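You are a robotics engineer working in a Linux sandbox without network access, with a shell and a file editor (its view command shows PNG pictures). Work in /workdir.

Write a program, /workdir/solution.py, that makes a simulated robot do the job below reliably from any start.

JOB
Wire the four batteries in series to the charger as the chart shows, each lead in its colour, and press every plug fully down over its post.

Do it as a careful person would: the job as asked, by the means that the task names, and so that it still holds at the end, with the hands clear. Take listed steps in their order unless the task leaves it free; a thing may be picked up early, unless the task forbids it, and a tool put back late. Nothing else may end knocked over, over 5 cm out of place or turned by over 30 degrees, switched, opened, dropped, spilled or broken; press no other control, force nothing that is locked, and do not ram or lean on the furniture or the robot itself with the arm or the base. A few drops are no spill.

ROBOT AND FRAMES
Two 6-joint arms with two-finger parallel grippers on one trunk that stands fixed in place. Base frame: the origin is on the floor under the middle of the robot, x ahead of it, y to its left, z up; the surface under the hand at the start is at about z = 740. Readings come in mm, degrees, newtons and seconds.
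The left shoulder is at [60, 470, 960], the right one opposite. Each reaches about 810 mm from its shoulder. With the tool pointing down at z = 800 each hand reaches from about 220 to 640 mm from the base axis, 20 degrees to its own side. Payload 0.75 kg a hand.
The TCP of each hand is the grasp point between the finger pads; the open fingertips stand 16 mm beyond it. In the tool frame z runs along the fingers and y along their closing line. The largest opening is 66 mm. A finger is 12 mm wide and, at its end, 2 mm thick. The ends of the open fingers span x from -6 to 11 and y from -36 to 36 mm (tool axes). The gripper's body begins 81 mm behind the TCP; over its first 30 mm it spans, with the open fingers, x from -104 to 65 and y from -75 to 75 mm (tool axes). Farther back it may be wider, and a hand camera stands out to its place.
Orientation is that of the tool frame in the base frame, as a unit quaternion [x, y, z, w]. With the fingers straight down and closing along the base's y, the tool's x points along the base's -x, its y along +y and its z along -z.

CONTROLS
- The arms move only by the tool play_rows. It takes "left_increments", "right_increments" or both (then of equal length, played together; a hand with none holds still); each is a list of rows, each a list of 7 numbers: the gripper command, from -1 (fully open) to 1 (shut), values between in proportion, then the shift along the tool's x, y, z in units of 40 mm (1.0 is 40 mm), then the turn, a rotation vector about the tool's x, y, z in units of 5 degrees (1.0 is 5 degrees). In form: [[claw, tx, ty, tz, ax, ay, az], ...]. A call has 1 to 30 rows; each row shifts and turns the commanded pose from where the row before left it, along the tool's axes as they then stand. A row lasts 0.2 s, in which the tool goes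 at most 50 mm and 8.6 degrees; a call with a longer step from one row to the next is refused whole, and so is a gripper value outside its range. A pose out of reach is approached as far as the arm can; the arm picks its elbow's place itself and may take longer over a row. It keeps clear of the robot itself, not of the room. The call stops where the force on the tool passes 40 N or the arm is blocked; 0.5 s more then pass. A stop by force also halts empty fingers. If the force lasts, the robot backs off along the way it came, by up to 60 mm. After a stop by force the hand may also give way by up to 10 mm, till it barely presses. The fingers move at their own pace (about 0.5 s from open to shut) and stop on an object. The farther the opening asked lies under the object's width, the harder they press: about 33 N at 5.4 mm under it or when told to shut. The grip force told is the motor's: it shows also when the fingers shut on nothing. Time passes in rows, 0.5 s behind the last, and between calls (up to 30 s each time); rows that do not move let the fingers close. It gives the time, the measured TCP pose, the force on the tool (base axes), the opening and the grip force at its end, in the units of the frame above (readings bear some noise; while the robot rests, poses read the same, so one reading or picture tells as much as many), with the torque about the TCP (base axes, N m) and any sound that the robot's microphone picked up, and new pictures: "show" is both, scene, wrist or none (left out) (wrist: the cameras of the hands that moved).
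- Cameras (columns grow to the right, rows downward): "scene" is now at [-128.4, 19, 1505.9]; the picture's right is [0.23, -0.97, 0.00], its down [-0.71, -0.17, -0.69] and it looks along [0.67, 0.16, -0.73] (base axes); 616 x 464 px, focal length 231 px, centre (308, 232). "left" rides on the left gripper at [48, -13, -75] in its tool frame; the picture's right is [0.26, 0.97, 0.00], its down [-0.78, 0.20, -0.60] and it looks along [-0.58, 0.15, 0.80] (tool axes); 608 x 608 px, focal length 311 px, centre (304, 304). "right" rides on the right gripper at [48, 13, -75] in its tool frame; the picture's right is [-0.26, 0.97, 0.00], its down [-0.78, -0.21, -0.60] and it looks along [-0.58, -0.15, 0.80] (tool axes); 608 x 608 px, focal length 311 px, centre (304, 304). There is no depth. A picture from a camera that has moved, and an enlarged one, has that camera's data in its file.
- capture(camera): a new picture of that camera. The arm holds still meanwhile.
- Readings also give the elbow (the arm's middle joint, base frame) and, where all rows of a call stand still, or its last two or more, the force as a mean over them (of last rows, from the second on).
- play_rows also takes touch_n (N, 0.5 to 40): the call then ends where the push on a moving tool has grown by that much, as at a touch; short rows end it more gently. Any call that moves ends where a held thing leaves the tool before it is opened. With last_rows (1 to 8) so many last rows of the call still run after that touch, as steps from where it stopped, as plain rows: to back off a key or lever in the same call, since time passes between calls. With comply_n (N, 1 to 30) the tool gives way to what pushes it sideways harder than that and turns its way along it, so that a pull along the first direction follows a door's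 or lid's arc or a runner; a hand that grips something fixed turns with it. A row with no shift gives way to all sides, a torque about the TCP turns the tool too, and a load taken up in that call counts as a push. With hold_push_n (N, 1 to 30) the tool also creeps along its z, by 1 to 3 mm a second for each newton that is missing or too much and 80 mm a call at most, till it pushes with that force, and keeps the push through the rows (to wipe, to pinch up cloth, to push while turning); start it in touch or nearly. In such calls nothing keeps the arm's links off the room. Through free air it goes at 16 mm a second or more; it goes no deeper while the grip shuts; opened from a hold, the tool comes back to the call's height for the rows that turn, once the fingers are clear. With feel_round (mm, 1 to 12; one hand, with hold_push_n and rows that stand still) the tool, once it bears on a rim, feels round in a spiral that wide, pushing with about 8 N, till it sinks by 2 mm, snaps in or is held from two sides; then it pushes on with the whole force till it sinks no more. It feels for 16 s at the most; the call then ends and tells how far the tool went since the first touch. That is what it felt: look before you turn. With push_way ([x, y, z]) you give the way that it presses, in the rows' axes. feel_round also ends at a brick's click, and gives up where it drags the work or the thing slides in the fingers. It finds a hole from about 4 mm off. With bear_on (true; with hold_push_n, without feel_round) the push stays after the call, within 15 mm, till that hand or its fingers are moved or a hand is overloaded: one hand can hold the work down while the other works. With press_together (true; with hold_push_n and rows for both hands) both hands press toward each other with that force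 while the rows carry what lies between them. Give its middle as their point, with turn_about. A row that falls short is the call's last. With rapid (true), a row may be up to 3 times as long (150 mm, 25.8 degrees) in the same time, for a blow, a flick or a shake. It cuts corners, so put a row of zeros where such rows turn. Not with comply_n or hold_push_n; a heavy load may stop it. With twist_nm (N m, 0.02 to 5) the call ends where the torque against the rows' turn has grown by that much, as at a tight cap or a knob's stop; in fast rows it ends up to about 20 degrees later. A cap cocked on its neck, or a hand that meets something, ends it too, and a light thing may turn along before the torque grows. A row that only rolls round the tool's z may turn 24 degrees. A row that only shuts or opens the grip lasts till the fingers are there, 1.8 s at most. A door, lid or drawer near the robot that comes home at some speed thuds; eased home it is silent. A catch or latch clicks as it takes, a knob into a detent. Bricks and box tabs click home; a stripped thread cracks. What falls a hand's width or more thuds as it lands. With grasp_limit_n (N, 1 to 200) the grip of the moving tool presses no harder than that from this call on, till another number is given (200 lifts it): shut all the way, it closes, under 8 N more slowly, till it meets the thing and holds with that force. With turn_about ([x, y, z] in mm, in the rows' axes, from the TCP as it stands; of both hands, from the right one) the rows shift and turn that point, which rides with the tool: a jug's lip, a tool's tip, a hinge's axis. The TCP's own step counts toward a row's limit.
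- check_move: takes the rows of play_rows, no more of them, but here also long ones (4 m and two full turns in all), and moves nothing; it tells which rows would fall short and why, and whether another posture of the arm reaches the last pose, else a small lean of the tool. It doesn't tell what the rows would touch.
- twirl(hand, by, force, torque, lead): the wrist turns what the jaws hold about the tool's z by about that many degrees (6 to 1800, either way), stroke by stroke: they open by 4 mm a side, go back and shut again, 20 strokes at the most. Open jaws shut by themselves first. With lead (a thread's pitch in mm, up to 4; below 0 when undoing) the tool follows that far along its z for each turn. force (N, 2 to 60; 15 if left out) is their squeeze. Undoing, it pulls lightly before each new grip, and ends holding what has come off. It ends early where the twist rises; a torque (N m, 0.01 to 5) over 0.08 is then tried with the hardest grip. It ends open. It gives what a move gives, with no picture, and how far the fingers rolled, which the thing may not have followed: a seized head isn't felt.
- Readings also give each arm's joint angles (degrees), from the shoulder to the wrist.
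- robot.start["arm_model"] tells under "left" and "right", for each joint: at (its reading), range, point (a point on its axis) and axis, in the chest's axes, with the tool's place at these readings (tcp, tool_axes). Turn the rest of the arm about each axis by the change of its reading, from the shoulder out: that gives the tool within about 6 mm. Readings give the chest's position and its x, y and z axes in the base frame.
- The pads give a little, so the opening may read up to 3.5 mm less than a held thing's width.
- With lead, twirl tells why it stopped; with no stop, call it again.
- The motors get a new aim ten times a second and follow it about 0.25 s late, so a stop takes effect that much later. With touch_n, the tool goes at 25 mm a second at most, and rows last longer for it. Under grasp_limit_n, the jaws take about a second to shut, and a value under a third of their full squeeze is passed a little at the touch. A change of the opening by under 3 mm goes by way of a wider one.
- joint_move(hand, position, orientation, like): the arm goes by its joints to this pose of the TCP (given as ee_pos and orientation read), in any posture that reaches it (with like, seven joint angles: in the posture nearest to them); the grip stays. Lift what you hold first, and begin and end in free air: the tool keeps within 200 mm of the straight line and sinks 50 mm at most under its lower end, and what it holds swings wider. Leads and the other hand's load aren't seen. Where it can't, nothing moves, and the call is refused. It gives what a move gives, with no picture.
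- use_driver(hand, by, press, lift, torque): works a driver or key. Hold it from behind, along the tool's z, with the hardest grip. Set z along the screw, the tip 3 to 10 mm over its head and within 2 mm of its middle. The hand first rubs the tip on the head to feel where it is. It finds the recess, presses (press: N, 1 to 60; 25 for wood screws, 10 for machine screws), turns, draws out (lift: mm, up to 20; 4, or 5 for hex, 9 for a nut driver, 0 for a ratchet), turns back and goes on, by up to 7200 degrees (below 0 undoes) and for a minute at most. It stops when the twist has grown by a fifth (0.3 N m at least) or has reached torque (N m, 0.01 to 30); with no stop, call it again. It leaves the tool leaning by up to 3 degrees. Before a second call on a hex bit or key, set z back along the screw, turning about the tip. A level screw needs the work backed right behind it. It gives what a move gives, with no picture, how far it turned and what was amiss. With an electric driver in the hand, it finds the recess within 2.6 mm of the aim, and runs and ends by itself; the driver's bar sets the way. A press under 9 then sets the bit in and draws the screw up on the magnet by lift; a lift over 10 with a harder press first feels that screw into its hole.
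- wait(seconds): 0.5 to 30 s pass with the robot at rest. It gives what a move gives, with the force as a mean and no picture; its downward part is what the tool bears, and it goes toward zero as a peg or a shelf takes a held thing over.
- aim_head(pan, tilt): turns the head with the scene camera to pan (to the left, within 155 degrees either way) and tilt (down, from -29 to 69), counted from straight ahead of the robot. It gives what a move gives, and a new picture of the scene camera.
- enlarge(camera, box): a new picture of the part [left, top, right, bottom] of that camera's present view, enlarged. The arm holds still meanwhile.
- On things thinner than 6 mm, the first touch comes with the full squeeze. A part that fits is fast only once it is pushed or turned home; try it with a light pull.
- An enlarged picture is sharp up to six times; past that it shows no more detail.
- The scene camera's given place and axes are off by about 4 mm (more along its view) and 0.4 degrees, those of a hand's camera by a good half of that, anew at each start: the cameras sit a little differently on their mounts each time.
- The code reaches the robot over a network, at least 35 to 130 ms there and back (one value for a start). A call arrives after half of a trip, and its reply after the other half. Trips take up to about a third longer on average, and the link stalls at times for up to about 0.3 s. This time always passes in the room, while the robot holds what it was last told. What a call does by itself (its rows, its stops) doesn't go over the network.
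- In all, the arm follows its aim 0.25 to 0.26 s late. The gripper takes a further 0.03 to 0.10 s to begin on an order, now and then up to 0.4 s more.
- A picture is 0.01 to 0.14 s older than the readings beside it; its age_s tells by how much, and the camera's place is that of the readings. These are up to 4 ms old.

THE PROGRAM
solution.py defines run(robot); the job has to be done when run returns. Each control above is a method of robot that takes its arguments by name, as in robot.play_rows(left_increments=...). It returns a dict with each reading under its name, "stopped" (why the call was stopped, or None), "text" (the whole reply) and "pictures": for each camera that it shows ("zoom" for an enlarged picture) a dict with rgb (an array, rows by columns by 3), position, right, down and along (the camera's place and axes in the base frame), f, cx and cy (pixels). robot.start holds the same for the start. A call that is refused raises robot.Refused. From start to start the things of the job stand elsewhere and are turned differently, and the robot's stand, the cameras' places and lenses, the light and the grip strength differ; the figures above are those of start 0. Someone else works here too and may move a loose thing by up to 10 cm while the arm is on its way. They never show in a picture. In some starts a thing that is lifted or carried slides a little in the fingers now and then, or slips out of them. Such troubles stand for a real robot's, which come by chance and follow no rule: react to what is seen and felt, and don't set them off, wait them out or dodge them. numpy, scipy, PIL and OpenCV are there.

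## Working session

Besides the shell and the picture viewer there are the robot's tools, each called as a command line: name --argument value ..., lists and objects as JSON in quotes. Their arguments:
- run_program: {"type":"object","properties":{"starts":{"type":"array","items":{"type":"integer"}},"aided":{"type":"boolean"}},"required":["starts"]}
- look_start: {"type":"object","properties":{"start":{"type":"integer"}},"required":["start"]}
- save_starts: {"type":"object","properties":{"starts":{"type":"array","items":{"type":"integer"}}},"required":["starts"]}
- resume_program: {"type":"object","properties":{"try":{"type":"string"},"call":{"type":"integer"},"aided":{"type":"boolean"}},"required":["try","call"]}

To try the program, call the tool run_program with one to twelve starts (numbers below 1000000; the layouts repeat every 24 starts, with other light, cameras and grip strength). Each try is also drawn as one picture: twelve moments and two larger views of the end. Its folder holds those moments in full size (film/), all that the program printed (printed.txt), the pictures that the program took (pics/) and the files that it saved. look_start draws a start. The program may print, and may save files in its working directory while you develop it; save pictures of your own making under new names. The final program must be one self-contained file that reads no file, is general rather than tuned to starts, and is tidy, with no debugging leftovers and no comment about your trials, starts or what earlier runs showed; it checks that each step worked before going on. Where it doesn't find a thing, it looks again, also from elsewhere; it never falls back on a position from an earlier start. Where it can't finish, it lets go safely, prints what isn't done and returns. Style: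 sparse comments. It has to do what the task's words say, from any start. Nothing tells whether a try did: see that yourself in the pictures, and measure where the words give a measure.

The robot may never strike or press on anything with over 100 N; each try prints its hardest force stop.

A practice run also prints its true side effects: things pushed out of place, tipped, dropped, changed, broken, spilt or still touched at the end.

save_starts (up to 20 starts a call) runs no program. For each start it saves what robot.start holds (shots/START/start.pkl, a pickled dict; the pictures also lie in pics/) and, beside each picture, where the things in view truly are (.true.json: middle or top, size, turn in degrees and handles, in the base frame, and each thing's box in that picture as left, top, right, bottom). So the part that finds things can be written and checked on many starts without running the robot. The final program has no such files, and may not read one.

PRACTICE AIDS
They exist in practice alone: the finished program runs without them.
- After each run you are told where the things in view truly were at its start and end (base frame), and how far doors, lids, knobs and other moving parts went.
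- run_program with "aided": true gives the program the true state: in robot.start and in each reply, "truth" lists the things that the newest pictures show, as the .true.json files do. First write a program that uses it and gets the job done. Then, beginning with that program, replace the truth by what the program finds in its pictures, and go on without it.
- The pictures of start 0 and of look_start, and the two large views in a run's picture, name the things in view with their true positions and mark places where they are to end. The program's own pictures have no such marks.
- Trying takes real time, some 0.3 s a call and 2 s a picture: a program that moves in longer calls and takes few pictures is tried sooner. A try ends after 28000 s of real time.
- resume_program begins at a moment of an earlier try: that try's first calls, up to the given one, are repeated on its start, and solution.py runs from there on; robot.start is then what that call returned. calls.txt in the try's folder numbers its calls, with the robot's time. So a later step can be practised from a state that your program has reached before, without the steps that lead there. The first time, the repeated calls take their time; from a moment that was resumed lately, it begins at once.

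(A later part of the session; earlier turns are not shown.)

```bash
cd /workdir && cat see.py
```

```text
# ---------------------------------------------------------------- finding the rack, plugs and leads

def find_rack(view):
    """The rack's pose in a view of the whole bench, or None."""
    v, u = np.nonzero(view.map['green'] > 0.5)
    P = view.on_plane(np.column_stack([u, v]), TABLE + TOP)
    P = P[(P[:, 0] < 700) & (abs(P[:, 1]) < 400)]
    if len(P) < 500:
        return None
    near = P[P[:, 0] < np.percentile(P[:, 0], 60)]
    T = turned(-np.degrees(np.arctan(np.polyfit(near[:, 1], near[:, 0], 1)[0])),
               (np.median(P[:, 0]) + 25, np.mean(np.percentile(near[:, 1], (2, 98))), TABLE))
    T = align(view, RACK, T, 45)
    (T,), score = fit([view], RACK, [T], (20, 3), (14, 10, 8, 5, 3, 2, 2), (0, 0, TOP))
    return T if score[0, 0] > 0.2 * score[0, 1] else None


def blobs(view, colour, radius, allowed):
    """Middles of the patches of a colour that are as thick as a plug, whose radius is given in pixels."""
    mask = ((view.map[colour] > 0.5) & (view.hidden == 0)).astype(np.uint8)
    _, labels, stats, _ = cv2.connectedComponentsWithStats(1 - mask, connectivity=4)
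    mask |= (stats[:, cv2.CC_STAT_AREA] < 1.2 * radius ** 2)[labels]
    depth = cv2.distanceTransform(mask, cv2.DIST_L2, 5)
    weight = cv2.GaussianBlur(depth, (0, 0), 0.4 * radius) * (depth > 0.62 * radius) * allowed
    spots = []
    while weight.max() > 0 and len(spots) < 16:
        v, u = np.unravel_index(weight.argmax(), weight.shape)
        if depth[v, u] < 1.7 * radius:
            spots.append(np.array([u, v], float))
        cv2.circle(weight, (int(u), int(v)), int(1.6 * depth[v, u]) + 1, 0, -1)
    return spots


def cylinder(eye, rays, radius, lo, hi):
    """Distance along rays to a cylinder round the z axis (infinite where they miss), and its normals there."""
    a, b = np.sum(rays[..., :2] ** 2, -1) + 1e-9, np.sum(eye[..., :2] * rays[..., :2], -1)
    half = np.sqrt(np.maximum(b * b - a * (np.sum(eye[..., :2] ** 2, -1) - radius ** 2), 0)) / a
    ends = [(z - eye[..., 2]) / (rays[..., 2] + 1e-9) for z in (lo, hi)]
    side, end = -b / a - half, np.minimum(*ends)
    t = np.maximum(side, end)
    normals = np.where((side > end)[..., None], (eye + t[..., None] * rays) * [1, 1, 0] / radius, -np.sign(rays) * UP)
    return np.where(t < np.minimum(side + 2 * half, np.maximum(*ends)), t, np.inf), normals


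def mismatch(view, colour, poses):
    """How badly each pose explains the plug's patch of colour and the shading in it; 1 is not at all."""
    middle = poses[0, :3, 3]
    grid = np.mgrid[-26:26.1:1.3, -26:26.1:1.3].reshape(2, -1).T
    uv = view.project(middle) + grid[norm(grid) < 26] * view.scale(middle)
    uv = uv[sample(view.hidden, uv[None])[0] == 0]
    inside = sample(view.map[colour], uv[None])[0] if len(uv) else np.zeros(0)
    if (inside > 0.5).sum() < 30:
        return np.ones(len(poses))
    light = np.log(sample(view.rgb, uv[None])[0].max(1) + 0.03)
    inner = sample(cv2.erode(view.map[colour], np.ones((3, 3))), uv[None])[0] > 0.5
    R = poses[:, :3, :3]
    eye, rays = (view.eye - poses[:, None, :3, 3]) @ R, view.ray(uv) @ R
    t, normals = cylinder(eye, rays, 11, -15, 15)
    P = eye + np.minimum(t, 1e4)[..., None] * rays
    r = norm(P[..., :2])
    hole, rim = (P[..., 2] < -14.9) & (r < 5.5), (abs(P[..., 2]) > 13) & (r > 9)
    rim |= (P[..., 2] < -14.9) & (abs(r - 6.5) < 1)
    for radius, lo, hi in ((4.3, 9, 15), (3.4, 15, 20.5), (2.5, 20.5, 28)):
        s, n = cylinder((eye + 3 * UP)[..., [1, 2, 0]], rays[..., [1, 2, 0]], radius, lo, hi)
        normals = np.where((s < t)[..., None], n[..., [2, 0, 1]], normals)
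        hole, rim, t = hole & (s >= t), rim & (s >= t), np.minimum(s, t)
    hit = np.isfinite(t)
    # Brightness goes with the way a surface faces, and falls toward the table.
    n = normals @ np.swapaxes(R, 1, 2)
    h = np.where(hit, view.eye[2] + np.minimum(t, 1e4) * view.ray(uv)[:, 2] - middle[2], 0)[..., None] / 15
    X = np.concatenate([n, n * n, n * np.roll(n, 1, -1), h, h * h], -1)
    spread = np.mean(abs(light - np.median(light[inside > 0.5]))[inside > 0.5]) + 0.02
    weight = hit * inner * ~hole * ~rim
    for _ in range(2):
        W = np.swapaxes(X * weight[..., None], 1, 2)
        off = light - (X @ np.linalg.solve(W @ X + 0.05 * np.eye(11), (W @ light)[..., None]))[..., 0]
        weight = weight / (1 + (off / spread) ** 2)
    shade = np.where(hole, ramp(off, -0.2, 0), 1 - np.exp(-(1.6 * off / spread) ** 2))
    shade = np.where(inner & ~rim, shade, 0.25)
    return np.where(hit, 1 - inside * (1 - shade), inside).sum(1) / inside.sum()


def fit_plug(views, centres, colour, anchor=None):
    """Poses of a plug that may lie any way up near the given centres, and the share of its outline seen.

    anchor is where the other end of its lead is held, if it is.
    """
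    def refined(parts, R, near, reaches, slack=40):
        poses, score = fit(views, parts, [frame(R, p) for p in centres], (8, slack), reaches,
                           starts=[frame(R, T[:3, 3]) for T in near], joined=True)
        return np.mean(score[:, 0] / (score[:, 1] + 6)), poses

    def doubt(poses, turns):
        turn = poses[0] @ turns
        cost = np.mean([mismatch(view, colour, T @ turns) for view, T in zip(views, poses)], 0)
        cost += 0.3 * ramp(turn[:, 2, 0], -0.35, -0.6) + 0.1 * ramp(turn[:, 2, 2], -0.3, -0.7)
        if anchor is not None:
            cost += 0.1 * ramp(turn[:, :3, 0] @ unit(anchor - centres[0]), 0.3, -0.3)
        return cost - 0.02 * (turn[:, 2, 2] > 0.98) - 0.02 * (abs(turn[:, 2, 2]) < 0.05)

    parts = plug_parts(colour)
    reach = int(np.clip(4 * views[-1].scale(centres[-1]), 5, 14))
    leans = [(0, 0)] + [(a, 45) for a in range(0, 360, 60)] + [(a, 90) for a in range(0, 180, 45)]
    bodies = [refined(parts[:1], turned(a, back=b)[:3, :3], [frame(p=p) for p in centres], (reach, reach // 2, 3, 2))
              for a, b in leans]
    bodies.sort(key=lambda body: -body[0])
    # The outline is nearly the same whichever end is nearer.
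    (share, best), ray = bodies[0], unit(centres[-1] - views[-1].eye)
    bodies.insert(1, refined(parts[:1], swing(UP, best[0][:3, 2] - 2 * ray * (ray @ best[0][:3, 2])), best, (3, 2)))
    distinct = []
    for _, poses in (body for body in bodies if body[0] > 0.7 * share or body is bodies[0]):
        if all(abs(poses[0][:3, 2] @ other[0][:3, 2]) < 0.96 for other in distinct):
            distinct.append(poses)
    turns = np.array([turned(0, back=flip) @ turned(a) for flip in (0, 180) for a in range(0, 360, 10)])
    results = []
    for poses in distinct[:3]:
        slack = 40
        if abs(poses[0][2, 2]) < 0.35:
            slack = 0.5
            poses = refined(parts[:1], swing(UP, poses[0][:3, 2] * [1, 1, 0]), poses, (3, 2), slack)[1]
        cost = doubt(poses, turns)
        for k in cost.reshape(2, -1).argmin(1) + [0, len(turns) // 2]:
            share, found = refined(parts, (poses[0] @ turns[k])[:3, :3], poses, (4, 3, 2, 2), slack)
            results.append((doubt(found, turns[:1])[0] - 0.3 * share, found, share))
            if DEBUG > 1: print('      %.3f %.2f %.3f' % (results[-1][0] + 0.3 * share, share, results[-1][0]), desc(found[0]))
    return min(results, key=lambda result: result[0])[1:]


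def arch(A, B):
    """A smooth curve of the cable's length from plug A to plug B."""
    a, b = apply(A, (21, 0, -3)), apply(B, (21, 0, -3))
    t = np.linspace(0, 1, 37)[:, None]
    curves = [(1 - t) ** 3 * a + 3 * t * (1 - t) ** 2 * (a + k * A[:3, 0]) + 3 * t * t * (1 - t) * (b + k * B[:3, 0])
              + t ** 3 * b for k in range(30, 170, 10)]
    return min(curves, key=lambda P: abs(norm(np.diff(P, axis=0)).sum() - (SPAN - 42)))


def trace(view, colour, A, B):
    """The best way for a cable from plug A to plug B through the picture, and the share of it in colour."""
    curve = arch(A, B)
    uv = view.project(curve)
    normals = unit(np.gradient(uv, axis=0))[:, ::-1] * [1, -1]
    aside = np.arange(-40, 41) * view.scale(curve[0])
    grid = uv[:, None] + aside[None, :, None] * normals[:, None]
    seen = sample(cv2.GaussianBlur(view.map[colour], (0, 0), 1.0), grid)
    jump = np.subtract.outer(np.arange(81), np.arange(81))
    total, back = -0.1 * (np.arange(81) - 40.0) ** 2, []
    for row in seen[1:]:
        options = total[None] - 0.012 * jump ** 2
        back.append(options.argmax(1))
        total = options.max(1) + row
    path = [np.argmax(total - 0.1 * (np.arange(81) - 40.0) ** 2)]
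    for came in back[::-1]:
        path.insert(0, came[path[0]])
    rows = np.arange(len(uv))
    way = grid[rows, path]
    length = norm(np.diff(view.on_plane(way, curve[:, 2:]), axis=0)).sum()
    steps = np.diff(curve, axis=0)
    bend = np.max(norm(np.diff(unit(steps), axis=0)) / norm(steps[1:]))
    return way, seen[rows, path].mean() - ramp(abs(length - (SPAN - 42)), 25, 100) - 0.4 * ramp(bend, 0.08, 0.3)


class Plug:
    def __init__(self, colour, pose, post=None):
        self.colour, self.pose, self.post = colour, pose, post
        self.firm = False  # seen to be fully down on its post
        self.proud = None  # how high it then seemed to stand to the head camera
        self.mate = None  # the plug at the cable's other end
        self.way = self.cable = None  # the cable in the picture and on the table
        self.sights = []  # views of the plug, each with where its middle is in it

    @property
    def at(self):
        return self.pose[:3, 3]

    def balls(self):
        """Spheres (x, y, z, radius) that fill the plug and its boot."""
        spheres = ((0, 0, 4, 15), (0, 0, -4, 15), (19, 0, -3, 4), (29, 0, -3, 3))
        return [np.append(apply(self.pose, s[:3]), s[3]) for s in spheres]


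def standing_proud(view, plug):
    """How far above its seat a plug on a post stands, or None if it is not there."""
    core = view.mask(apply(plug.pose, lathe([(4, -12), (4, 8)]))) > view.hidden
    if core.any() and view.map[plug.colour][core].mean() < 0.55:
        return None
    reach = int(np.clip(4 * view.scale(plug.at), 4, 14))
    (seen,), score = fit([view], plug_parts(plug.colour), [plug.pose], (4, 2), (reach, reach // 2, 3, 2, 2), joined=True)
    ray = unit(plug.at - view.eye)
    across = UP - 0.94 * ray[2] * ray
    log('   proud', plug.post, '%.1f' % (across @ (seen[:3, 3] - plug.at) / across[2]), seen[:3, 3] - plug.at, score[0], 'core %.2f' % view.map[plug.colour][core].mean())
    return across @ (seen[:3, 3] - plug.at) / across[2]


def on_post(view, plug):
    """The pose of a plug that was put on a post, from close by, or None if it is not there."""
    parts = plug_parts(plug.colour)
    if plug.colour != 'yellow':
        view.hidden |= view.mask(apply(plug.pose, lathe([(12.4, -17), (12.4, -15)])), grow=2)
    starts = [plug.pose, shifted(plug.pose, 5 * UP)]
    starts += [shifted(plug.pose, 7 * UP) @ turned(a, back=15) @ turned(-a) @ frame(p=2 * UP) for a in range(0, 360, 90)]
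    fits = [fit([view], parts, [T], (3, 10), (10, 6, 4, 3, 2, 2), (0, 0, -12), joined=True) for T in starts]
    (seen,), ((hits, n),) = max(fits, key=lambda found: found[1][0] @ [1, -0.3] - 0.3 * angle(found[0][0][:3, 2], UP))
    core = view.mask(apply(seen, lathe([(5, -10), (5, 10)]))) > view.hidden
    log('   posted', plug.post, seen[:3, 3] - plug.at, 'lean', seen[:2, 2] * 57.3, '%.0f/%.0f' % (hits, n), 'core %.2f' % view.map[plug.colour][core].mean())
    return seen if hits > 0.3 * n and core.any() and view.map[plug.colour][core].mean() > 0.6 else None


def loose_plugs(view, rack, colour, most):
    """The plugs of a colour that lie on the table."""
    P = view.on_plane(np.dstack(np.meshgrid(np.arange(view.w), np.arange(view.h))), TABLE + 15)
    allowed = (P[..., 0] > 255) & (P[..., 0] < rack[0, 3] + 90) & (abs(P[..., 1]) < 620)
    view.hidden = view.mask(*(apply(rack, box(*block)) for block in BLOCKS[:5]), grow=2)
    found = []
    for spot in blobs(view, colour, 11 * view.scale(np.array([400, 0, TABLE])), allowed):
        (pose,), share = fit_plug([view], [view.on_plane(spot, TABLE + 15)], colour)
        pose[:3, 3] = view.on_plane(view.project(pose[:3, 3]), resting_height(pose))
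        found.append((share, Plug(colour, pose)))
        found[-1][1].sights = [(view, pose[:3, 3].copy())]
    plugs = []
    for share, plug in sorted(found, key=lambda f: -f[0]):
        if share > 0.35 and all(norm(plug.at - other.at) > 17 for other in plugs):
            plugs.append(plug)
            plug.share = share
    return plugs[:most]


def pair_up(view, plugs):
    """Give each plug the mate that its cable leads to."""
    links = {(a, b): trace(view, a.colour, a.pose, b.pose) for a, b in combinations(plugs, 2)
             if a.colour == b.colour and not (a.post and b.post) and norm(a.at - b.at) < SPAN + 20}

    def best(rest):
        if len(rest) < 2:
            return 0, []
        options = [best(rest[1:])]
        for b in rest[1:]:
            if (rest[0], b) in links:
                total, pairs = best([p for p in rest[1:] if p is not b])
                options.append((total + links[rest[0], b][1] + 1.5, pairs + [(rest[0], b)]))
        return max(options, key=lambda option: option[0])

    for a, b in best(plugs)[1]:
        a.mate, b.mate = b, a
        a.way, b.way = links[a, b][0], links[a, b][0][::-1]
        a.cable = b.cable = view.on_plane(a.way, TABLE + 5)


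def lies_under(view, a, b):
    """Whether the lead of plug a passes under that of plug b."""
    def fine(way):
        return np.column_stack([np.interp(np.arange(0, len(way) - 1, 0.2), np.arange(len(way)), c) for c in way.T])

    mine, theirs = fine(a.way), fine(b.way)
    apart = norm(mine[:, None] - theirs[None])
    close = apart.min(1) < 2.0
    if not close.any():
        return False
    i = np.nonzero(close)[0]
    j = apart[i].argmin(1)
    if a.colour == b.colour:
        # A cable is highest next to its plugs.
        return np.minimum(j, len(theirs) - j).min() < np.minimum(i, len(mine) - i).min()
    spots = (mine[i] + theirs[j])[None] / 2
    return sample(view.map[b.colour], spots).mean() > sample(view.map[a.colour], spots).mean()
```

```bash
cd /workdir && cat kin.py arm.py
```

```text
# ---------------------------------------------------------------- the arms

STIFFNESS = np.array([1.3, 4.1, 4.1, 0.65, 1.5, 0.5])  # N m for a degree
TRUNK = (149, 811)  # x and z of the trunk's upper front edge, which the robot keeps these spheres away from
HAND_BALLS = np.array([[x, y * side, z, r] for side in (1, -1) for x, y, z, r in
                       ((0, 35, -11, 50), (0, 27, -80, 78), (-100, 17, -113, 38), (0, 0, -171, 69))])


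class Chain:
    """Waist, shoulder, elbow and a ball wrist; angles in degrees."""

    def __init__(self, model, chest):
        points = np.array(model['point'], float)
        self.shoulder = apply(chest, points[1])
        self.upper = norm(points[3] - points[1])
        self.fore = norm(points[5] - points[3])
        self.hand = norm(np.array(model['tcp']) - points[5])

    def forward(self, q):
        upper = Rot.from_euler('ZY', q[:2], degrees=True).as_matrix()
        fore = Rot.from_euler('ZY', [q[0], q[1] + q[2]], degrees=True).as_matrix()
        R = fore @ Rot.from_euler('ZYZ', q[3:], degrees=True).as_matrix()
        return frame(R, self.shoulder + self.upper * upper[:, 2] + self.fore * fore[:, 2] + self.hand * R[:, 2])

    def solve(self, T):
        w = T[..., :3, 3] - self.hand * T[..., :3, 2] - self.shoulder
        waist = np.arctan2(w[..., 1], w[..., 0])
        d = norm(w)
        elbow = np.arccos(np.clip((d * d - self.upper ** 2 - self.fore ** 2) / (2 * self.upper * self.fore), -1, 1))
        shoulder = np.arccos(w[..., 2] / d) - np.arctan2(self.fore * np.sin(elbow), self.upper + self.fore * np.cos(elbow))
        back = Rot.from_euler('ZY', np.stack([waist, shoulder + elbow], -1).reshape(-1, 2)).inv().as_matrix()
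        M = back.reshape(T[..., :3, :3].shape) @ T[..., :3, :3]
        return np.degrees(np.stack([waist, shoulder, elbow, np.arctan2(M[..., 1, 2], M[..., 0, 2]),
                                    np.arccos(np.clip(M[..., 2, 2], -1, 1)), np.arctan2(M[..., 2, 1], -M[..., 2, 0])], -1))

    def give(self, q):
        """Degrees that each joint yields for a newton that the fingertips press down with."""
        heights = np.array([apply(self.forward(q + d), (0, 0, 12))[2] for d in np.eye(7, 6) * 0.1])
        return (heights[6] - heights[:6]) / np.radians(100) / STIFFNESS

    def margin(self, T, offsets):
        """Degrees left to the nearest joint limit, or the like for a stretched arm or a hand near the trunk."""
        q = self.solve(T) - offsets
        spare = self.upper + self.fore - norm(T[..., :3, 3] - self.hand * T[..., :3, 2] - self.shoulder)
        left = np.minimum(q - [-110, -60, 4, -120, 14, -171], [110, 80, 155, 120, 122, 171] - q)
        left = np.maximum(left, left / [1, 1, 1, 12, 3, 1])  # two of these limits only keep off the straight wrist
        balls = HAND_BALLS[:, :3] @ np.swapaxes(T[..., ::2, :3], -1, -2) + T[..., None, ::2, 3]
        clear = (norm(np.maximum(balls - TRUNK, 0)) - HAND_BALLS[:, 3]).min(-1)
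        return np.minimum(np.minimum(left.min(-1), (spare - 8) / 2.5), (clear - 14) / 2)


OPEN, OPEN_CLAW, NARROW_CLAW = 46.0, -0.4, -0.05


class Retry(Exception):
    """A step did not work out: let go, look again and plan anew."""


class Arm:
    """One arm. Goals are poses of its fingers in the world as the head camera sees it."""

    def __init__(self, robot, side):
        self.robot, self.side, self.reply = robot, side, robot.start
        chest = frame(np.array(self.reply['chest axes']).T, self.reply['chest position'])
        self.chain = Chain(self.reply['arm_model'][side], chest)
        self.rest = frame(ori(), (380, 560 if side == 'left' else -560, 1010))
        self.command = self.reading
        self.claw, self.lost = -1.0, False
        # Offsets of the six joints, of the arm's foot and of the hand's camera; learnt from seeing the rack.
        self.error, self.doubt = np.zeros(12), np.diag([1, 0.4, 0.5, 3.5, 1, 1.5, 5, 5, 3, 1.5, 1.5, 1.5]) ** 2
        self.learnt_at = None
        self.local = np.eye(4)  # what the last look adds to that
        self.tips = frame(p=(2.8, 0, 0.9))  # the fingers as the hand's camera sees them, in the tool's frame
        self.camera = inv(self.reading) @ View(self.reply['pictures'][side]).T
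        # How far each joint trails its command when falling and when rising; learnt on the way.
        self.lag = np.array([[-0.15, -1.3, -0.35, -0.3, -0.4, -0.1], [0.15, 0.4, 0.5, 0.3, 0.2, 0.1]])
        self.push = 0.0  # the downward force that the command is set for
        self.held = None  # the pose of a plug in the fingers
        self.trail = []  # the way that it has been carried

    @property
    def reading(self):
        return frame(Rot.from_quat(self.reply[self.side + '_orientation']).as_matrix(), self.reply[self.side + '_ee_pos'])

    @property
    def hand(self):
        return self.true(self.reading) @ self.tips

    @property
    def width(self):
        return self.reply[self.side + '_width']

    @property
    def force(self):
        return np.array(self.reply[self.side + '_ft_force'])

    def modelled(self, q, error):
        return frame(p=error[6:9]) @ self.chain.forward(q + error[:6]) @ frame(p=error[9:])

    def true(self, reading):
        return self.local @ self.modelled(self.chain.solve(reading), self.error)

    def flange(self, hands):
        return frame(p=-self.error[6:9]) @ inv(self.local) @ hands @ inv(frame(p=self.error[9:]) @ self.tips)

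    def joints(self, hands):
        return self.chain.solve(self.flange(hands)) - self.error[:6]

    def margin(self, hands):
        return self.chain.margin(self.flange(hands), self.error[:6])

    def learn(self, reading, seen):
        """Take in where the tool truly was at a reading, unless that is beyond belief."""
        def miss(error):
            T = self.modelled(q, error)
            return np.append(seen[:3, 3] - T[:3, 3], Rot.from_matrix(seen[:3, :3] @ T[:3, :3].T).as_rotvec(degrees=True))

        q = self.chain.solve(reading)
        off = miss(self.error)
        H = np.column_stack([off - miss(self.error + d) for d in np.eye(12)])
        surprise = np.linalg.inv(H @ self.doubt @ H.T + np.diag([2, 2, 2, 0.6, 0.6, 0.6]) ** 2)
        log('   CAL', self.side, q.round(), off, '%.0f' % (off @ surprise @ off), self.error)
        if off @ surprise @ off > 120:
            return False
        if self.learnt_at is None or abs(q - self.learnt_at).max() > 8:
            gain = self.doubt @ H.T @ surprise
            self.error, self.doubt, self.learnt_at = self.error + gain @ off, self.doubt - gain @ H @ self.doubt, q
        self.local = seen @ inv(self.modelled(q, self.error))
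        return True

    def shift(self, d):
        self.local = shifted(self.local, d)

    def winding(self, hands):
        """How far the hand is turned about the vertical, whole turns of the joints counted."""
        q = self.joints(hands)
        rough = q[..., 0] - q[..., 5]
        return rough + wrap(heading(hands[..., :3, 1]) - 90 - rough)

    def play(self, poses, show=None):
        rows, last = [], self.command
        for T in poses:
            shift, turn = gap(last, T)
            n = int(max(shift / 45, turn / 8)) + 1
            for S in [between(last, T, (i + 1) / n) for i in range(n)]:
                D = inv(last) @ S
                row = [self.claw, *D[:3, 3] / 40, *Rot.from_matrix(D[:3, :3]).as_rotvec(degrees=True) / 5]
                rows.append([float(x) for x in row])
                last = S
        self.command = last
        for i in range(0, len(rows), 30):
            extra = {'show': show} if show else {}
            self.reply = self.robot.play_rows(**{self.side + '_increments': rows[i:i + 30]}, **extra)
            if self.reply['stopped'] or 'out of reach' in self.reply['text']:
                self.command, self.push, self.lost = self.reading, 0.0, True
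                raise Retry(f"the {self.side} arm stopped: {self.reply['stopped'] or 'out of reach'}")
        if self.held is not None and self.width < 12:
            raise Retry('the plug slipped out of the fingers')

    def move(self, *goals, step=20.0, push=0.0):
        """Straight lines through the goals, with each joint led by as much as friction and push hold it back."""
        path = [self.hand]
        for goal in goals:
            shift, turn = gap(path[-1], goal)
            n = int(max(shift / step, turn / 6.5)) + 1
            path += [between(path[-1], goal, (i + 1) / n) for i in range(n)]
        path = np.array(path)
        margins, joints = self.margin(path), self.joints(path)
        if margins.min() < 1: log('   margin', margins.min(), joints[margins.argmin()].round())
        if margins.min() < min(margins[0], 0) - 2.5 or abs(np.diff(joints, axis=0)).max() > 90:
            raise Retry(f'the {self.side} arm cannot go that way')
        small = len(goals) == 1 and shift < 8
        mark = joints[0]
        give = self.chain.give(joints[-1])
        lead = self.chain.solve(self.command) - mark - give * self.push
        poses, run = [], np.zeros(6)
        for q, force in zip(joints[1:], np.linspace(self.push, push, len(joints))[1:]):
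            d = q - mark
            want = np.where(d > 0, self.lag[1], self.lag[0])
            if small and not (push or self.push):
                want = np.where(d > 0, np.maximum(want, lead), np.minimum(want, lead))
            lead = lead + (want - lead) * ramp(abs(d), 0.03, 0.15)
            run = np.where(abs(d) > 0.1, np.where(d * run > 0, run + d, d), run)
            mark = np.where(abs(d) > 0.1, q, mark)
            poses.append(self.chain.forward(q + lead + give * force))
        if self.held is not None:
            self.trail += goals
        pushed, self.push = push or self.push, push
        self.play(poses + poses[-1:])
        if pushed or self.lost:
            return
        now = self.chain.solve(self.reading)
        for j in np.nonzero((abs(run) > 2) | (abs(run) > 0.3) & ((now - joints[0]) * run > 0.1))[0]:
            way = int(run[j] > 0)
            self.lag[way, j] += 0.5 * np.clip(q[j] + lead[j] - now[j] - self.lag[way, j], -1, 1)
        if gap(self.hand, goal)[0] > 12: log('   TRAILS', self.hand[:3, 3] - goal[:3, 3], self.force)

    def sink(self, R, point, target, forces, enough=-np.inf):
        """Bring a point of the hand straight down to a target, pushing with each force in turn."""
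        for force in forces:
            height = apply(self.hand, point)[2] - target[2]
            if height < enough:
                break
            self.move(frame(R, target + UP * max(height - 3, 0) - R @ point), step=2, push=force)
            log('   sink', force, apply(self.hand, point) - target, self.force)

    def resume(self):
        """After a stop the robot aims at a pose that is not known: give it a known one."""
        if self.lost:
            T = self.reading
            self.reply = self.robot.joint_move(hand=self.side, position=T[:3, 3].tolist(),
                                               orientation=Rot.from_matrix(T[:3, :3]).as_quat().tolist(),
                                               like=self.reply[self.side + '_joint angles'])
            self.command, self.lost = T, False

    def sweep(self, start, goal, track=None):
        """Poses from start to goal, turning as the joints would so that none runs into its limit."""
        q0, q1 = self.joints(start), self.joints(goal)
        n = int(max(abs(q1 - q0).max() / 5.5, gap(start, goal)[0] / 35)) + 2
        poses = []
        for t in np.arange(1, n + 1) / n:
            T = self.local @ self.modelled(q0 + (q1 - q0) * t, self.error) @ self.tips
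            poses.append(frame(T[:3, :3], track(t) if track else between(start, goal, t)[:3, 3]))
        return poses

    def within_reach(self, T):
        """T, drawn toward the shoulder as far as need be."""
        back = unit((self.chain.shoulder - T[:3, 3]) * [1, 1, 0])
        tries = np.array([shifted(T, back * d) for d in range(0, 200, 10)])
        return tries[np.argmax(self.margin(tries) > 1)]

    def travel(self, goal):
        """Up, across above everything on the bench, and down to the goal."""
        shift, turn = gap(self.hand, goal)
        if shift < 45 and turn < 25:
            return self.move(goal)
        self.local = np.eye(4)
        start, end = (self.within_reach(shifted(T, UP * max(TABLE + 215 - T[2, 3], 0))) for T in (self.hand, goal))
        self.move(start, *self.sweep(start, end), goal, step=40)

    def park(self):
        if gap(self.hand, self.rest)[0] > 50:
            self.travel(self.rest)

    def grip(self, claw):
        self.claw = claw
        self.play([self.command] * 4)

    def let_go(self, claw=OPEN_CLAW):
        self.held = None
        if self.push:
            self.move(self.hand)
        self.grip(claw)

    def view(self, picture):
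        view = View(picture)
        view.reading = self.reading
        view.T = self.true(self.reading) @ self.camera
        shapes = fingers(self.width) + fingers(self.width, np.vstack([FINGER[4:], FINGER_ROOT]))
        view.hidden = view.mask(*(apply(self.hand, P) for P in shapes), grow=2)
        return view

    def look(self):
        self.play([self.command], show='wrist')
        return self.view(self.reply['pictures'][self.side])

    def find_fingers(self, picture):
        view = View(picture)
        view.T = self.camera
        parts = [(P, 'black', None) for P in fingers(self.width)]
        (tips,), score = fit([view], parts, [self.tips], (3, 0.2), (12, 8, 5, 3, 2), view.eye,
                             [align(view, parts, self.tips, 35)])
        log('   tips', self.side, tips[:3, 3], score)
        if score[0, 0] < 0.3 * score[0, 1]:
            return False
        self.tips = tips
        return True

    def find_rack(self, view, rack, span, pivot=(0, 0, TOP)):
        """Correct the arm's idea of the world by where the rack is seen."""
        start = align(view, RACK, rack, span) if span else rack
        (seen,), score = fit([view], RACK, [rack], (10, 2.5), (14, 10, 8, 5, 3, 2, 2), pivot, [start])
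        log('   rack', self.side, apply(seen, pivot) - apply(rack, pivot), Rot.from_matrix(seen[:3, :3] @ rack[:3, :3].T).as_rotvec(degrees=True), score)
        if score[0, 0] < 60 or not self.learn(view.reading, rack @ inv(seen) @ view.T @ inv(self.camera)):
            return False
        view.T = rack @ inv(seen) @ view.T
        return True
```

```bash
cd /workdir && cat plan.py
```

```text
# ---------------------------------------------------------------- planning

def grips():
    """Ways to hold a plug, as the fingers' frame in the plug's, and the cost of each.

    Third comes how the plug leans, with each grip, when it is set down on the table.
    """
    frames, costs, leans = [], [], []
    for azimuth in range(0, 360, 10):
        aside = abs(wrap(2 * azimuth)) / 2
        # With the boot under a finger only the plug's top can be held.
        height, depth, cost = (3, 7, (aside / 40) ** 2) if aside <= 30 else (9, 11, 3)
        for tilt in range(-50, 66, 5):
            R = ori(azimuth, tilt)
            frames.append(frame(R, UP * height - depth * R[:, 2]))
            costs.append(cost + min(((tilt - 30) / 22) ** 2, 2 + abs(tilt - 30) / 30))
            lean = np.clip(tilt - np.clip(tilt, -22, 35), -22, 22)
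            leans.append(frame(Rot.from_rotvec(lean * R[:, 1], degrees=True).as_matrix(), UP * (1 + abs(lean) / 7)))
    return np.array(frames), np.array(costs), np.array(leans)


GRIPS, GRIP_COST, LEANS = grips()
AROUND = np.arange(-180, 180, 10)
LANDING = 235.0  # this far from a post the free plug of a lead is set down,
LAID = 168.0  # and to this distance it is drawn, where it can stand upright
HANG = 270.0  # a plug this high above the table has its mate hanging free
TIPS = np.vstack([P[:4] * (1 - t) + P[4:] * t for P in fingers(OPEN) + fingers(21) for t in (0, 0.3)])
BODY = np.vstack([P[:4] * (1 - t) + P[4:] * t for P in fingers(OPEN) for t in (0.65, 1)] + fingers(OPEN, FINGER_ROOT)
                 + [lattice(-15, 15, -75, 75, -77, -77), lattice(35, 65, -30, 30, -79, -79),
                    lattice(65, 65, -30, 30, -110, -110), lattice(-115, -60, -21, 21, -95, -95),
                    lattice(-115, -115, -21, 21, -135, -135)])


def yaw(T):
    """Which way a plug's boot would point if it were stood up."""
    return heading(swing(T[:3, 2], UP) @ T[:3, 0])


class Plan:
    """One pick and place: to a post, or to a spot on the table. goal is the plug's pose at the end."""

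    def __init__(self, cost, arm, plug, grip, goal, post=None):
        self.cost, self.arm, self.plug, self.grip, self.goal, self.post = cost, arm, plug, grip, goal, post


def cheapest(plans):
    return min(plans, key=lambda plan: plan.cost, default=Plan(np.inf, None, None, None, None))


class Planner:
    def __init__(self, arms, rack):
        self.arms, self.rack = arms, rack
        self.plugs, self.tables = [], {}

    def update(self, plugs):
        if [p for p in plugs if p.post] != [p for p in self.plugs if p.post]:
            self.tables = {}
        self.plugs = plugs

    def post(self, name):
        return apply(self.rack, (*POSTS[name], SEAT))

    def room(self, P, plugs=(), blocks=BLOCKS):
        """Distance of points from the table, the rack and the plugs."""
        Q = apply(inv(self.rack), P).astype(np.float32)
        d = Q[..., 2].copy()
        for block in blocks.astype(np.float32):
            d = np.minimum(d, norm(np.maximum(np.maximum(block[::2] - Q, Q - block[1::2]), 0)))
        for plug in plugs:
            for ball in plug.balls():
                d = np.minimum(d, norm(P - ball[:3]) - ball[3])
        return d

    def risk(self, arm, hands, plugs):
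        """Cost of hand poses: it grows near joint limits and near things."""
        margin = arm.margin(hands)
        ok = margin > 0
        cost = np.where(ok, 3 * ramp(margin, 14, 0) ** 2, np.inf)
        for P, least, enough in ((TIPS, 0.1, 5), (BODY, 4, 20)):
            T = hands[ok]
            if len(T):
                near = [p for p in plugs if norm(T[:, :3, 3] - p.at).min() < norm(P).max() + 50]
                d = self.room(P @ np.swapaxes(T[:, :3, :3], 1, 2) + T[:, None, :3, 3], near).min(1)
                cost[ok] += np.where(d > least, 4 * ramp(d, enough, least) ** 2, np.inf)
                ok = np.isfinite(cost)
        return cost

    def grasp(self, arm, pose, others, anchor=None):
        """Cost of each grip on a plug on the table, whose cable may rise to an anchor."""
        hands = pose @ GRIPS
        cost = GRIP_COST + self.risk(arm, hands, others)
        if anchor is not None:
            ok = np.isfinite(cost)
            cable = (arch(pose, anchor)[2:] - hands[ok, None, :3, 3]) @ hands[ok, :3, :3]
            cost[ok] += 4 * ramp(norm(cable[:, :, None] - BODY).min((1, 2)), 22, 10)
        return cost

    def take(self, arm, plug):
        """Cost of each grip on a plug where it lies; the one that the hand is ready for comes cheaper."""
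        hands = plug.pose @ GRIPS
        anchor = plug.mate.pose if plug.mate and plug.mate.post else None
        cost = self.grasp(arm, plug.pose, [p for p in self.plugs if p is not plug], anchor)
        cost[arm.margin(frame(p=UP * 50) @ hands) < 0] = np.inf
        if norm(arm.hand[:3, 3] - plug.at) < 110:
            cost -= 0.8 * ramp(np.einsum('nij,ij->n', hands[:, :3, :3], arm.hand[:3, :3]), 2.5, 3)
        return cost

    def put(self, arm, post):
        """Cost of holding a plug on a post, by the way its boot points and by grip, and the wrist's winding."""
        if (arm, post) not in self.tables:
            hands = np.array([turned(a, self.post(post)) for a in AROUND])[:, None] @ GRIPS[None]
            cost = self.risk(arm, hands, [p for p in self.plugs if p.post and p.post != post])
            cost[arm.margin(frame(p=UP * 50) @ hands) < 0] = np.inf
            ok = np.isfinite(cost)
            cameras = (hands[ok] @ inv(arm.tips) @ arm.camera)[:, None, :3, :]
            rays = apply(self.rack, lattice(-55, 55, -176, 176, TOP, TOP)) - UP * 25 - cameras[..., 3]
            in_view = np.sum(unit(rays) * cameras[..., 2], -1) > 0.72
            cost[ok] += 5 * ramp(np.sum(in_view * ramp(norm(rays), 330, 150), -1), 14, 2)
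            self.tables[arm, post] = cost, arm.winding(hands)
        return self.tables[arm, post]

    def closing(self, arm, pose, anchor, post):
        """Cost of bringing a lead's second plug from pose to a post, the first being home at anchor."""
        cost, winding = self.put(arm, post)
        before, after = heading(anchor[:3, 3] - pose[:3, 3]), heading(anchor[:3, 3] - self.post(post))
        bow = wrap(AROUND - after)
        natural = wrap(after - before) + bow - wrap(yaw(pose) - before)
        best_bow = np.clip(-wrap(yaw(anchor) - after - 180), -55, 55)
        # The wrist has to turn the way that does not wind the cable up.
        unwound = abs(winding - arm.winding(pose @ GRIPS) - natural[:, None]) < 150
        return np.where(unwound, cost + (((bow - best_bow) / 45) ** 2)[:, None], np.inf)

    def second(self, plug, post):
        plans = []
        for arm in self.arms:
            cost = self.take(arm, plug) + self.closing(arm, plug.pose, plug.mate.pose, post)
            a, g = np.unravel_index(cost.argmin(), cost.shape)
            plans.append(Plan(cost[a, g], arm, plug, GRIPS[g], turned(AROUND[a], self.post(post)), post))
        return cheapest(plans)

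    def outlook(self, post, other):
        """For each way that a lead may be laid from a post, the cost of taking its free plug on to the other."""
        if (post, other) not in self.tables:
            costs = np.full(len(AROUND), np.inf)
            arms = [arm for arm in self.arms if self.put(arm, other)[0].min() < 12]
            for i, a in enumerate(AROUND):
                anchor = turned(a, self.post(post))
                spot = np.append(apply(anchor, (LAID, 0, 0))[:2], TABLE + 15)
                if not arms or self.room(spot + UP * 70, (), BLOCKS[:5]) < 55 or spot[0] > self.rack[0, 3]:
                    continue
                pose = turned(a + 180, spot)
                costs[i] = min(np.min(self.grasp(arm, pose, [Plug(None, anchor)], anchor)
                                      + self.closing(arm, pose, anchor, other)) for arm in arms)
            beside = np.minimum(costs, 9)
            self.tables[post, other] = (2 * costs + np.roll(beside, 1) + np.roll(beside, -1)) / 4
        return self.tables[post, other]

    def clutter(self, P, plug):
        """Cost of laying a lead along the points P among the other loose leads."""
        others = [p for p in self.plugs if p not in (plug, plug.mate) and not p.post]
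        cost = 0.0
        if others:
            cost += 8 * ramp(min(norm((P - p.at)[:, :2]).min() for p in others), 65, 25) ** 2
            cables = [p.cable for p in others if p.mate]
            if cables:
                cost += 2.5 * ramp(norm((P[:, None] - np.vstack(cables))[..., :2]).min(), 28, 10)
        return cost + 20 * ramp(P[:, 0].min() - EDGE, 45, 10)

    def landing(self, post, azimuth):
        """How far from the post the free plug is set down: less than usual toward the table's edge."""
        return np.clip((self.post(post)[0] - EDGE - 45) / max(-toward(azimuth)[0], 0.1), LAID + 20, LANDING)

    def first(self, plug, post, other):
        here = self.post(post)
        draws = [np.outer(np.linspace(LAID, self.landing(post, a), 4), toward(a)) for a in AROUND]
        laying = self.outlook(post, other) + [self.clutter(here + P, plug) + (LANDING - norm(P[-1])) / 25 for P in draws]
        plans = []
        for arm in self.arms:
            if (arm, post, HANG) not in self.tables:
                high = np.array([turned(a, here + toward(a) * (LANDING - 50) + UP * (HANG - SEAT)) for a in AROUND])
                self.tables[arm, post, HANG] = 4 * ramp(arm.margin(high[:, None] @ GRIPS[None]), 2, -12)
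            stretch = self.tables[arm, post, HANG]
            cost = self.take(arm, plug) + self.put(arm, post)[0] + stretch + laying[:, None]
            a, g = np.unravel_index(cost.argmin(), cost.shape)
            plans.append(Plan(cost[a, g], arm, plug, GRIPS[g], turned(AROUND[a], here), post))
        return cheapest(plans)

    def stand(self, plug, other):
        """Stand a lead's free plug upright, where it can be taken on to the other post."""
        anchor, plans = plug.mate, []
        others = [p for p in self.plugs if p is not plug]
        for arm in self.arms:
            take = self.take(arm, plug)
            g = np.nonzero(take < 14)[0]
            for a, outlook in zip(AROUND, self.outlook(anchor.post, other)):
                astray = abs(wrap(a - yaw(anchor.pose)))
                if not len(g) or astray > 35 or outlook > 12:
                    continue
                spot = np.append((anchor.at + LAID * toward(a))[:2], TABLE + 15)
                for twist in (-20, 0, 20):
                    goals = turned(a + 180 + twist, spot) @ LEANS[g]
                    turn = abs(arm.joints(goals @ GRIPS[g]) - arm.joints(plug.pose @ GRIPS[g])).max(1)
                    cost = (take[g] + self.risk(arm, goals @ GRIPS[g], others) + 20 * ramp(turn, 110, 190) + outlook
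                            + self.clutter(spot[None], plug) + (astray / 25) ** 2 + abs(twist) / 20)
                    plans.append(Plan(cost.min(), arm, plug, GRIPS[g[cost.argmin()]], goals[cost.argmin()]))
        return cheapest(plans)

    def again(self, plug):
        """Press a plug on a post once more."""
        a = abs(wrap(AROUND - yaw(plug.pose))).argmin()
        costs = [GRIP_COST + self.put(arm, plug.post)[0][a] for arm in self.arms]
        return cheapest(Plan(cost.min(), arm, plug, GRIPS[cost.argmin()], plug.pose, plug.post)
                        for arm, cost in zip(self.arms, costs))

    def aside(self, plug, near):
        """Lay a lead out afresh, both plugs upright, on a free part of the table near a given point."""
        spots = []
        for x in range(320, 471, 25):
            for y in range(-450, 451, 50):
                for a in (-110, -90, -70, 70, 90, 110):
                    line = np.array([x, y, TABLE + 15]) + np.outer(np.linspace(0, SPAN, 12), toward(a))
                    cost = norm((line.mean(0) - near)[:2]) / 100 + 10 * ramp(self.room(line + UP * 60).min(), 70, 40)
                    spots.append((cost + 2 * self.clutter(line, plug), turned(a, line[0])))
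        spots = sorted(spots, key=lambda spot: spot[0])[:30]
        others = [p for p in self.plugs if p not in (plug, plug.mate)]
        plans = []
        for arm in self.arms:
            take = self.take(arm, plug)
            for cost, goal in spots:
                hands = goal @ LEANS @ GRIPS
                high = frame(p=goal[:3, 0] * (SPAN - 10) + UP * HANG) @ hands
                cost = cost + take + self.risk(arm, hands, others) + 4 * ramp(arm.margin(high), 2, -12)
                plans.append(Plan(cost.min(), arm, plug, GRIPS[cost.argmin()], goal @ LEANS[cost.argmin()]))
        return cheapest(plans)
```

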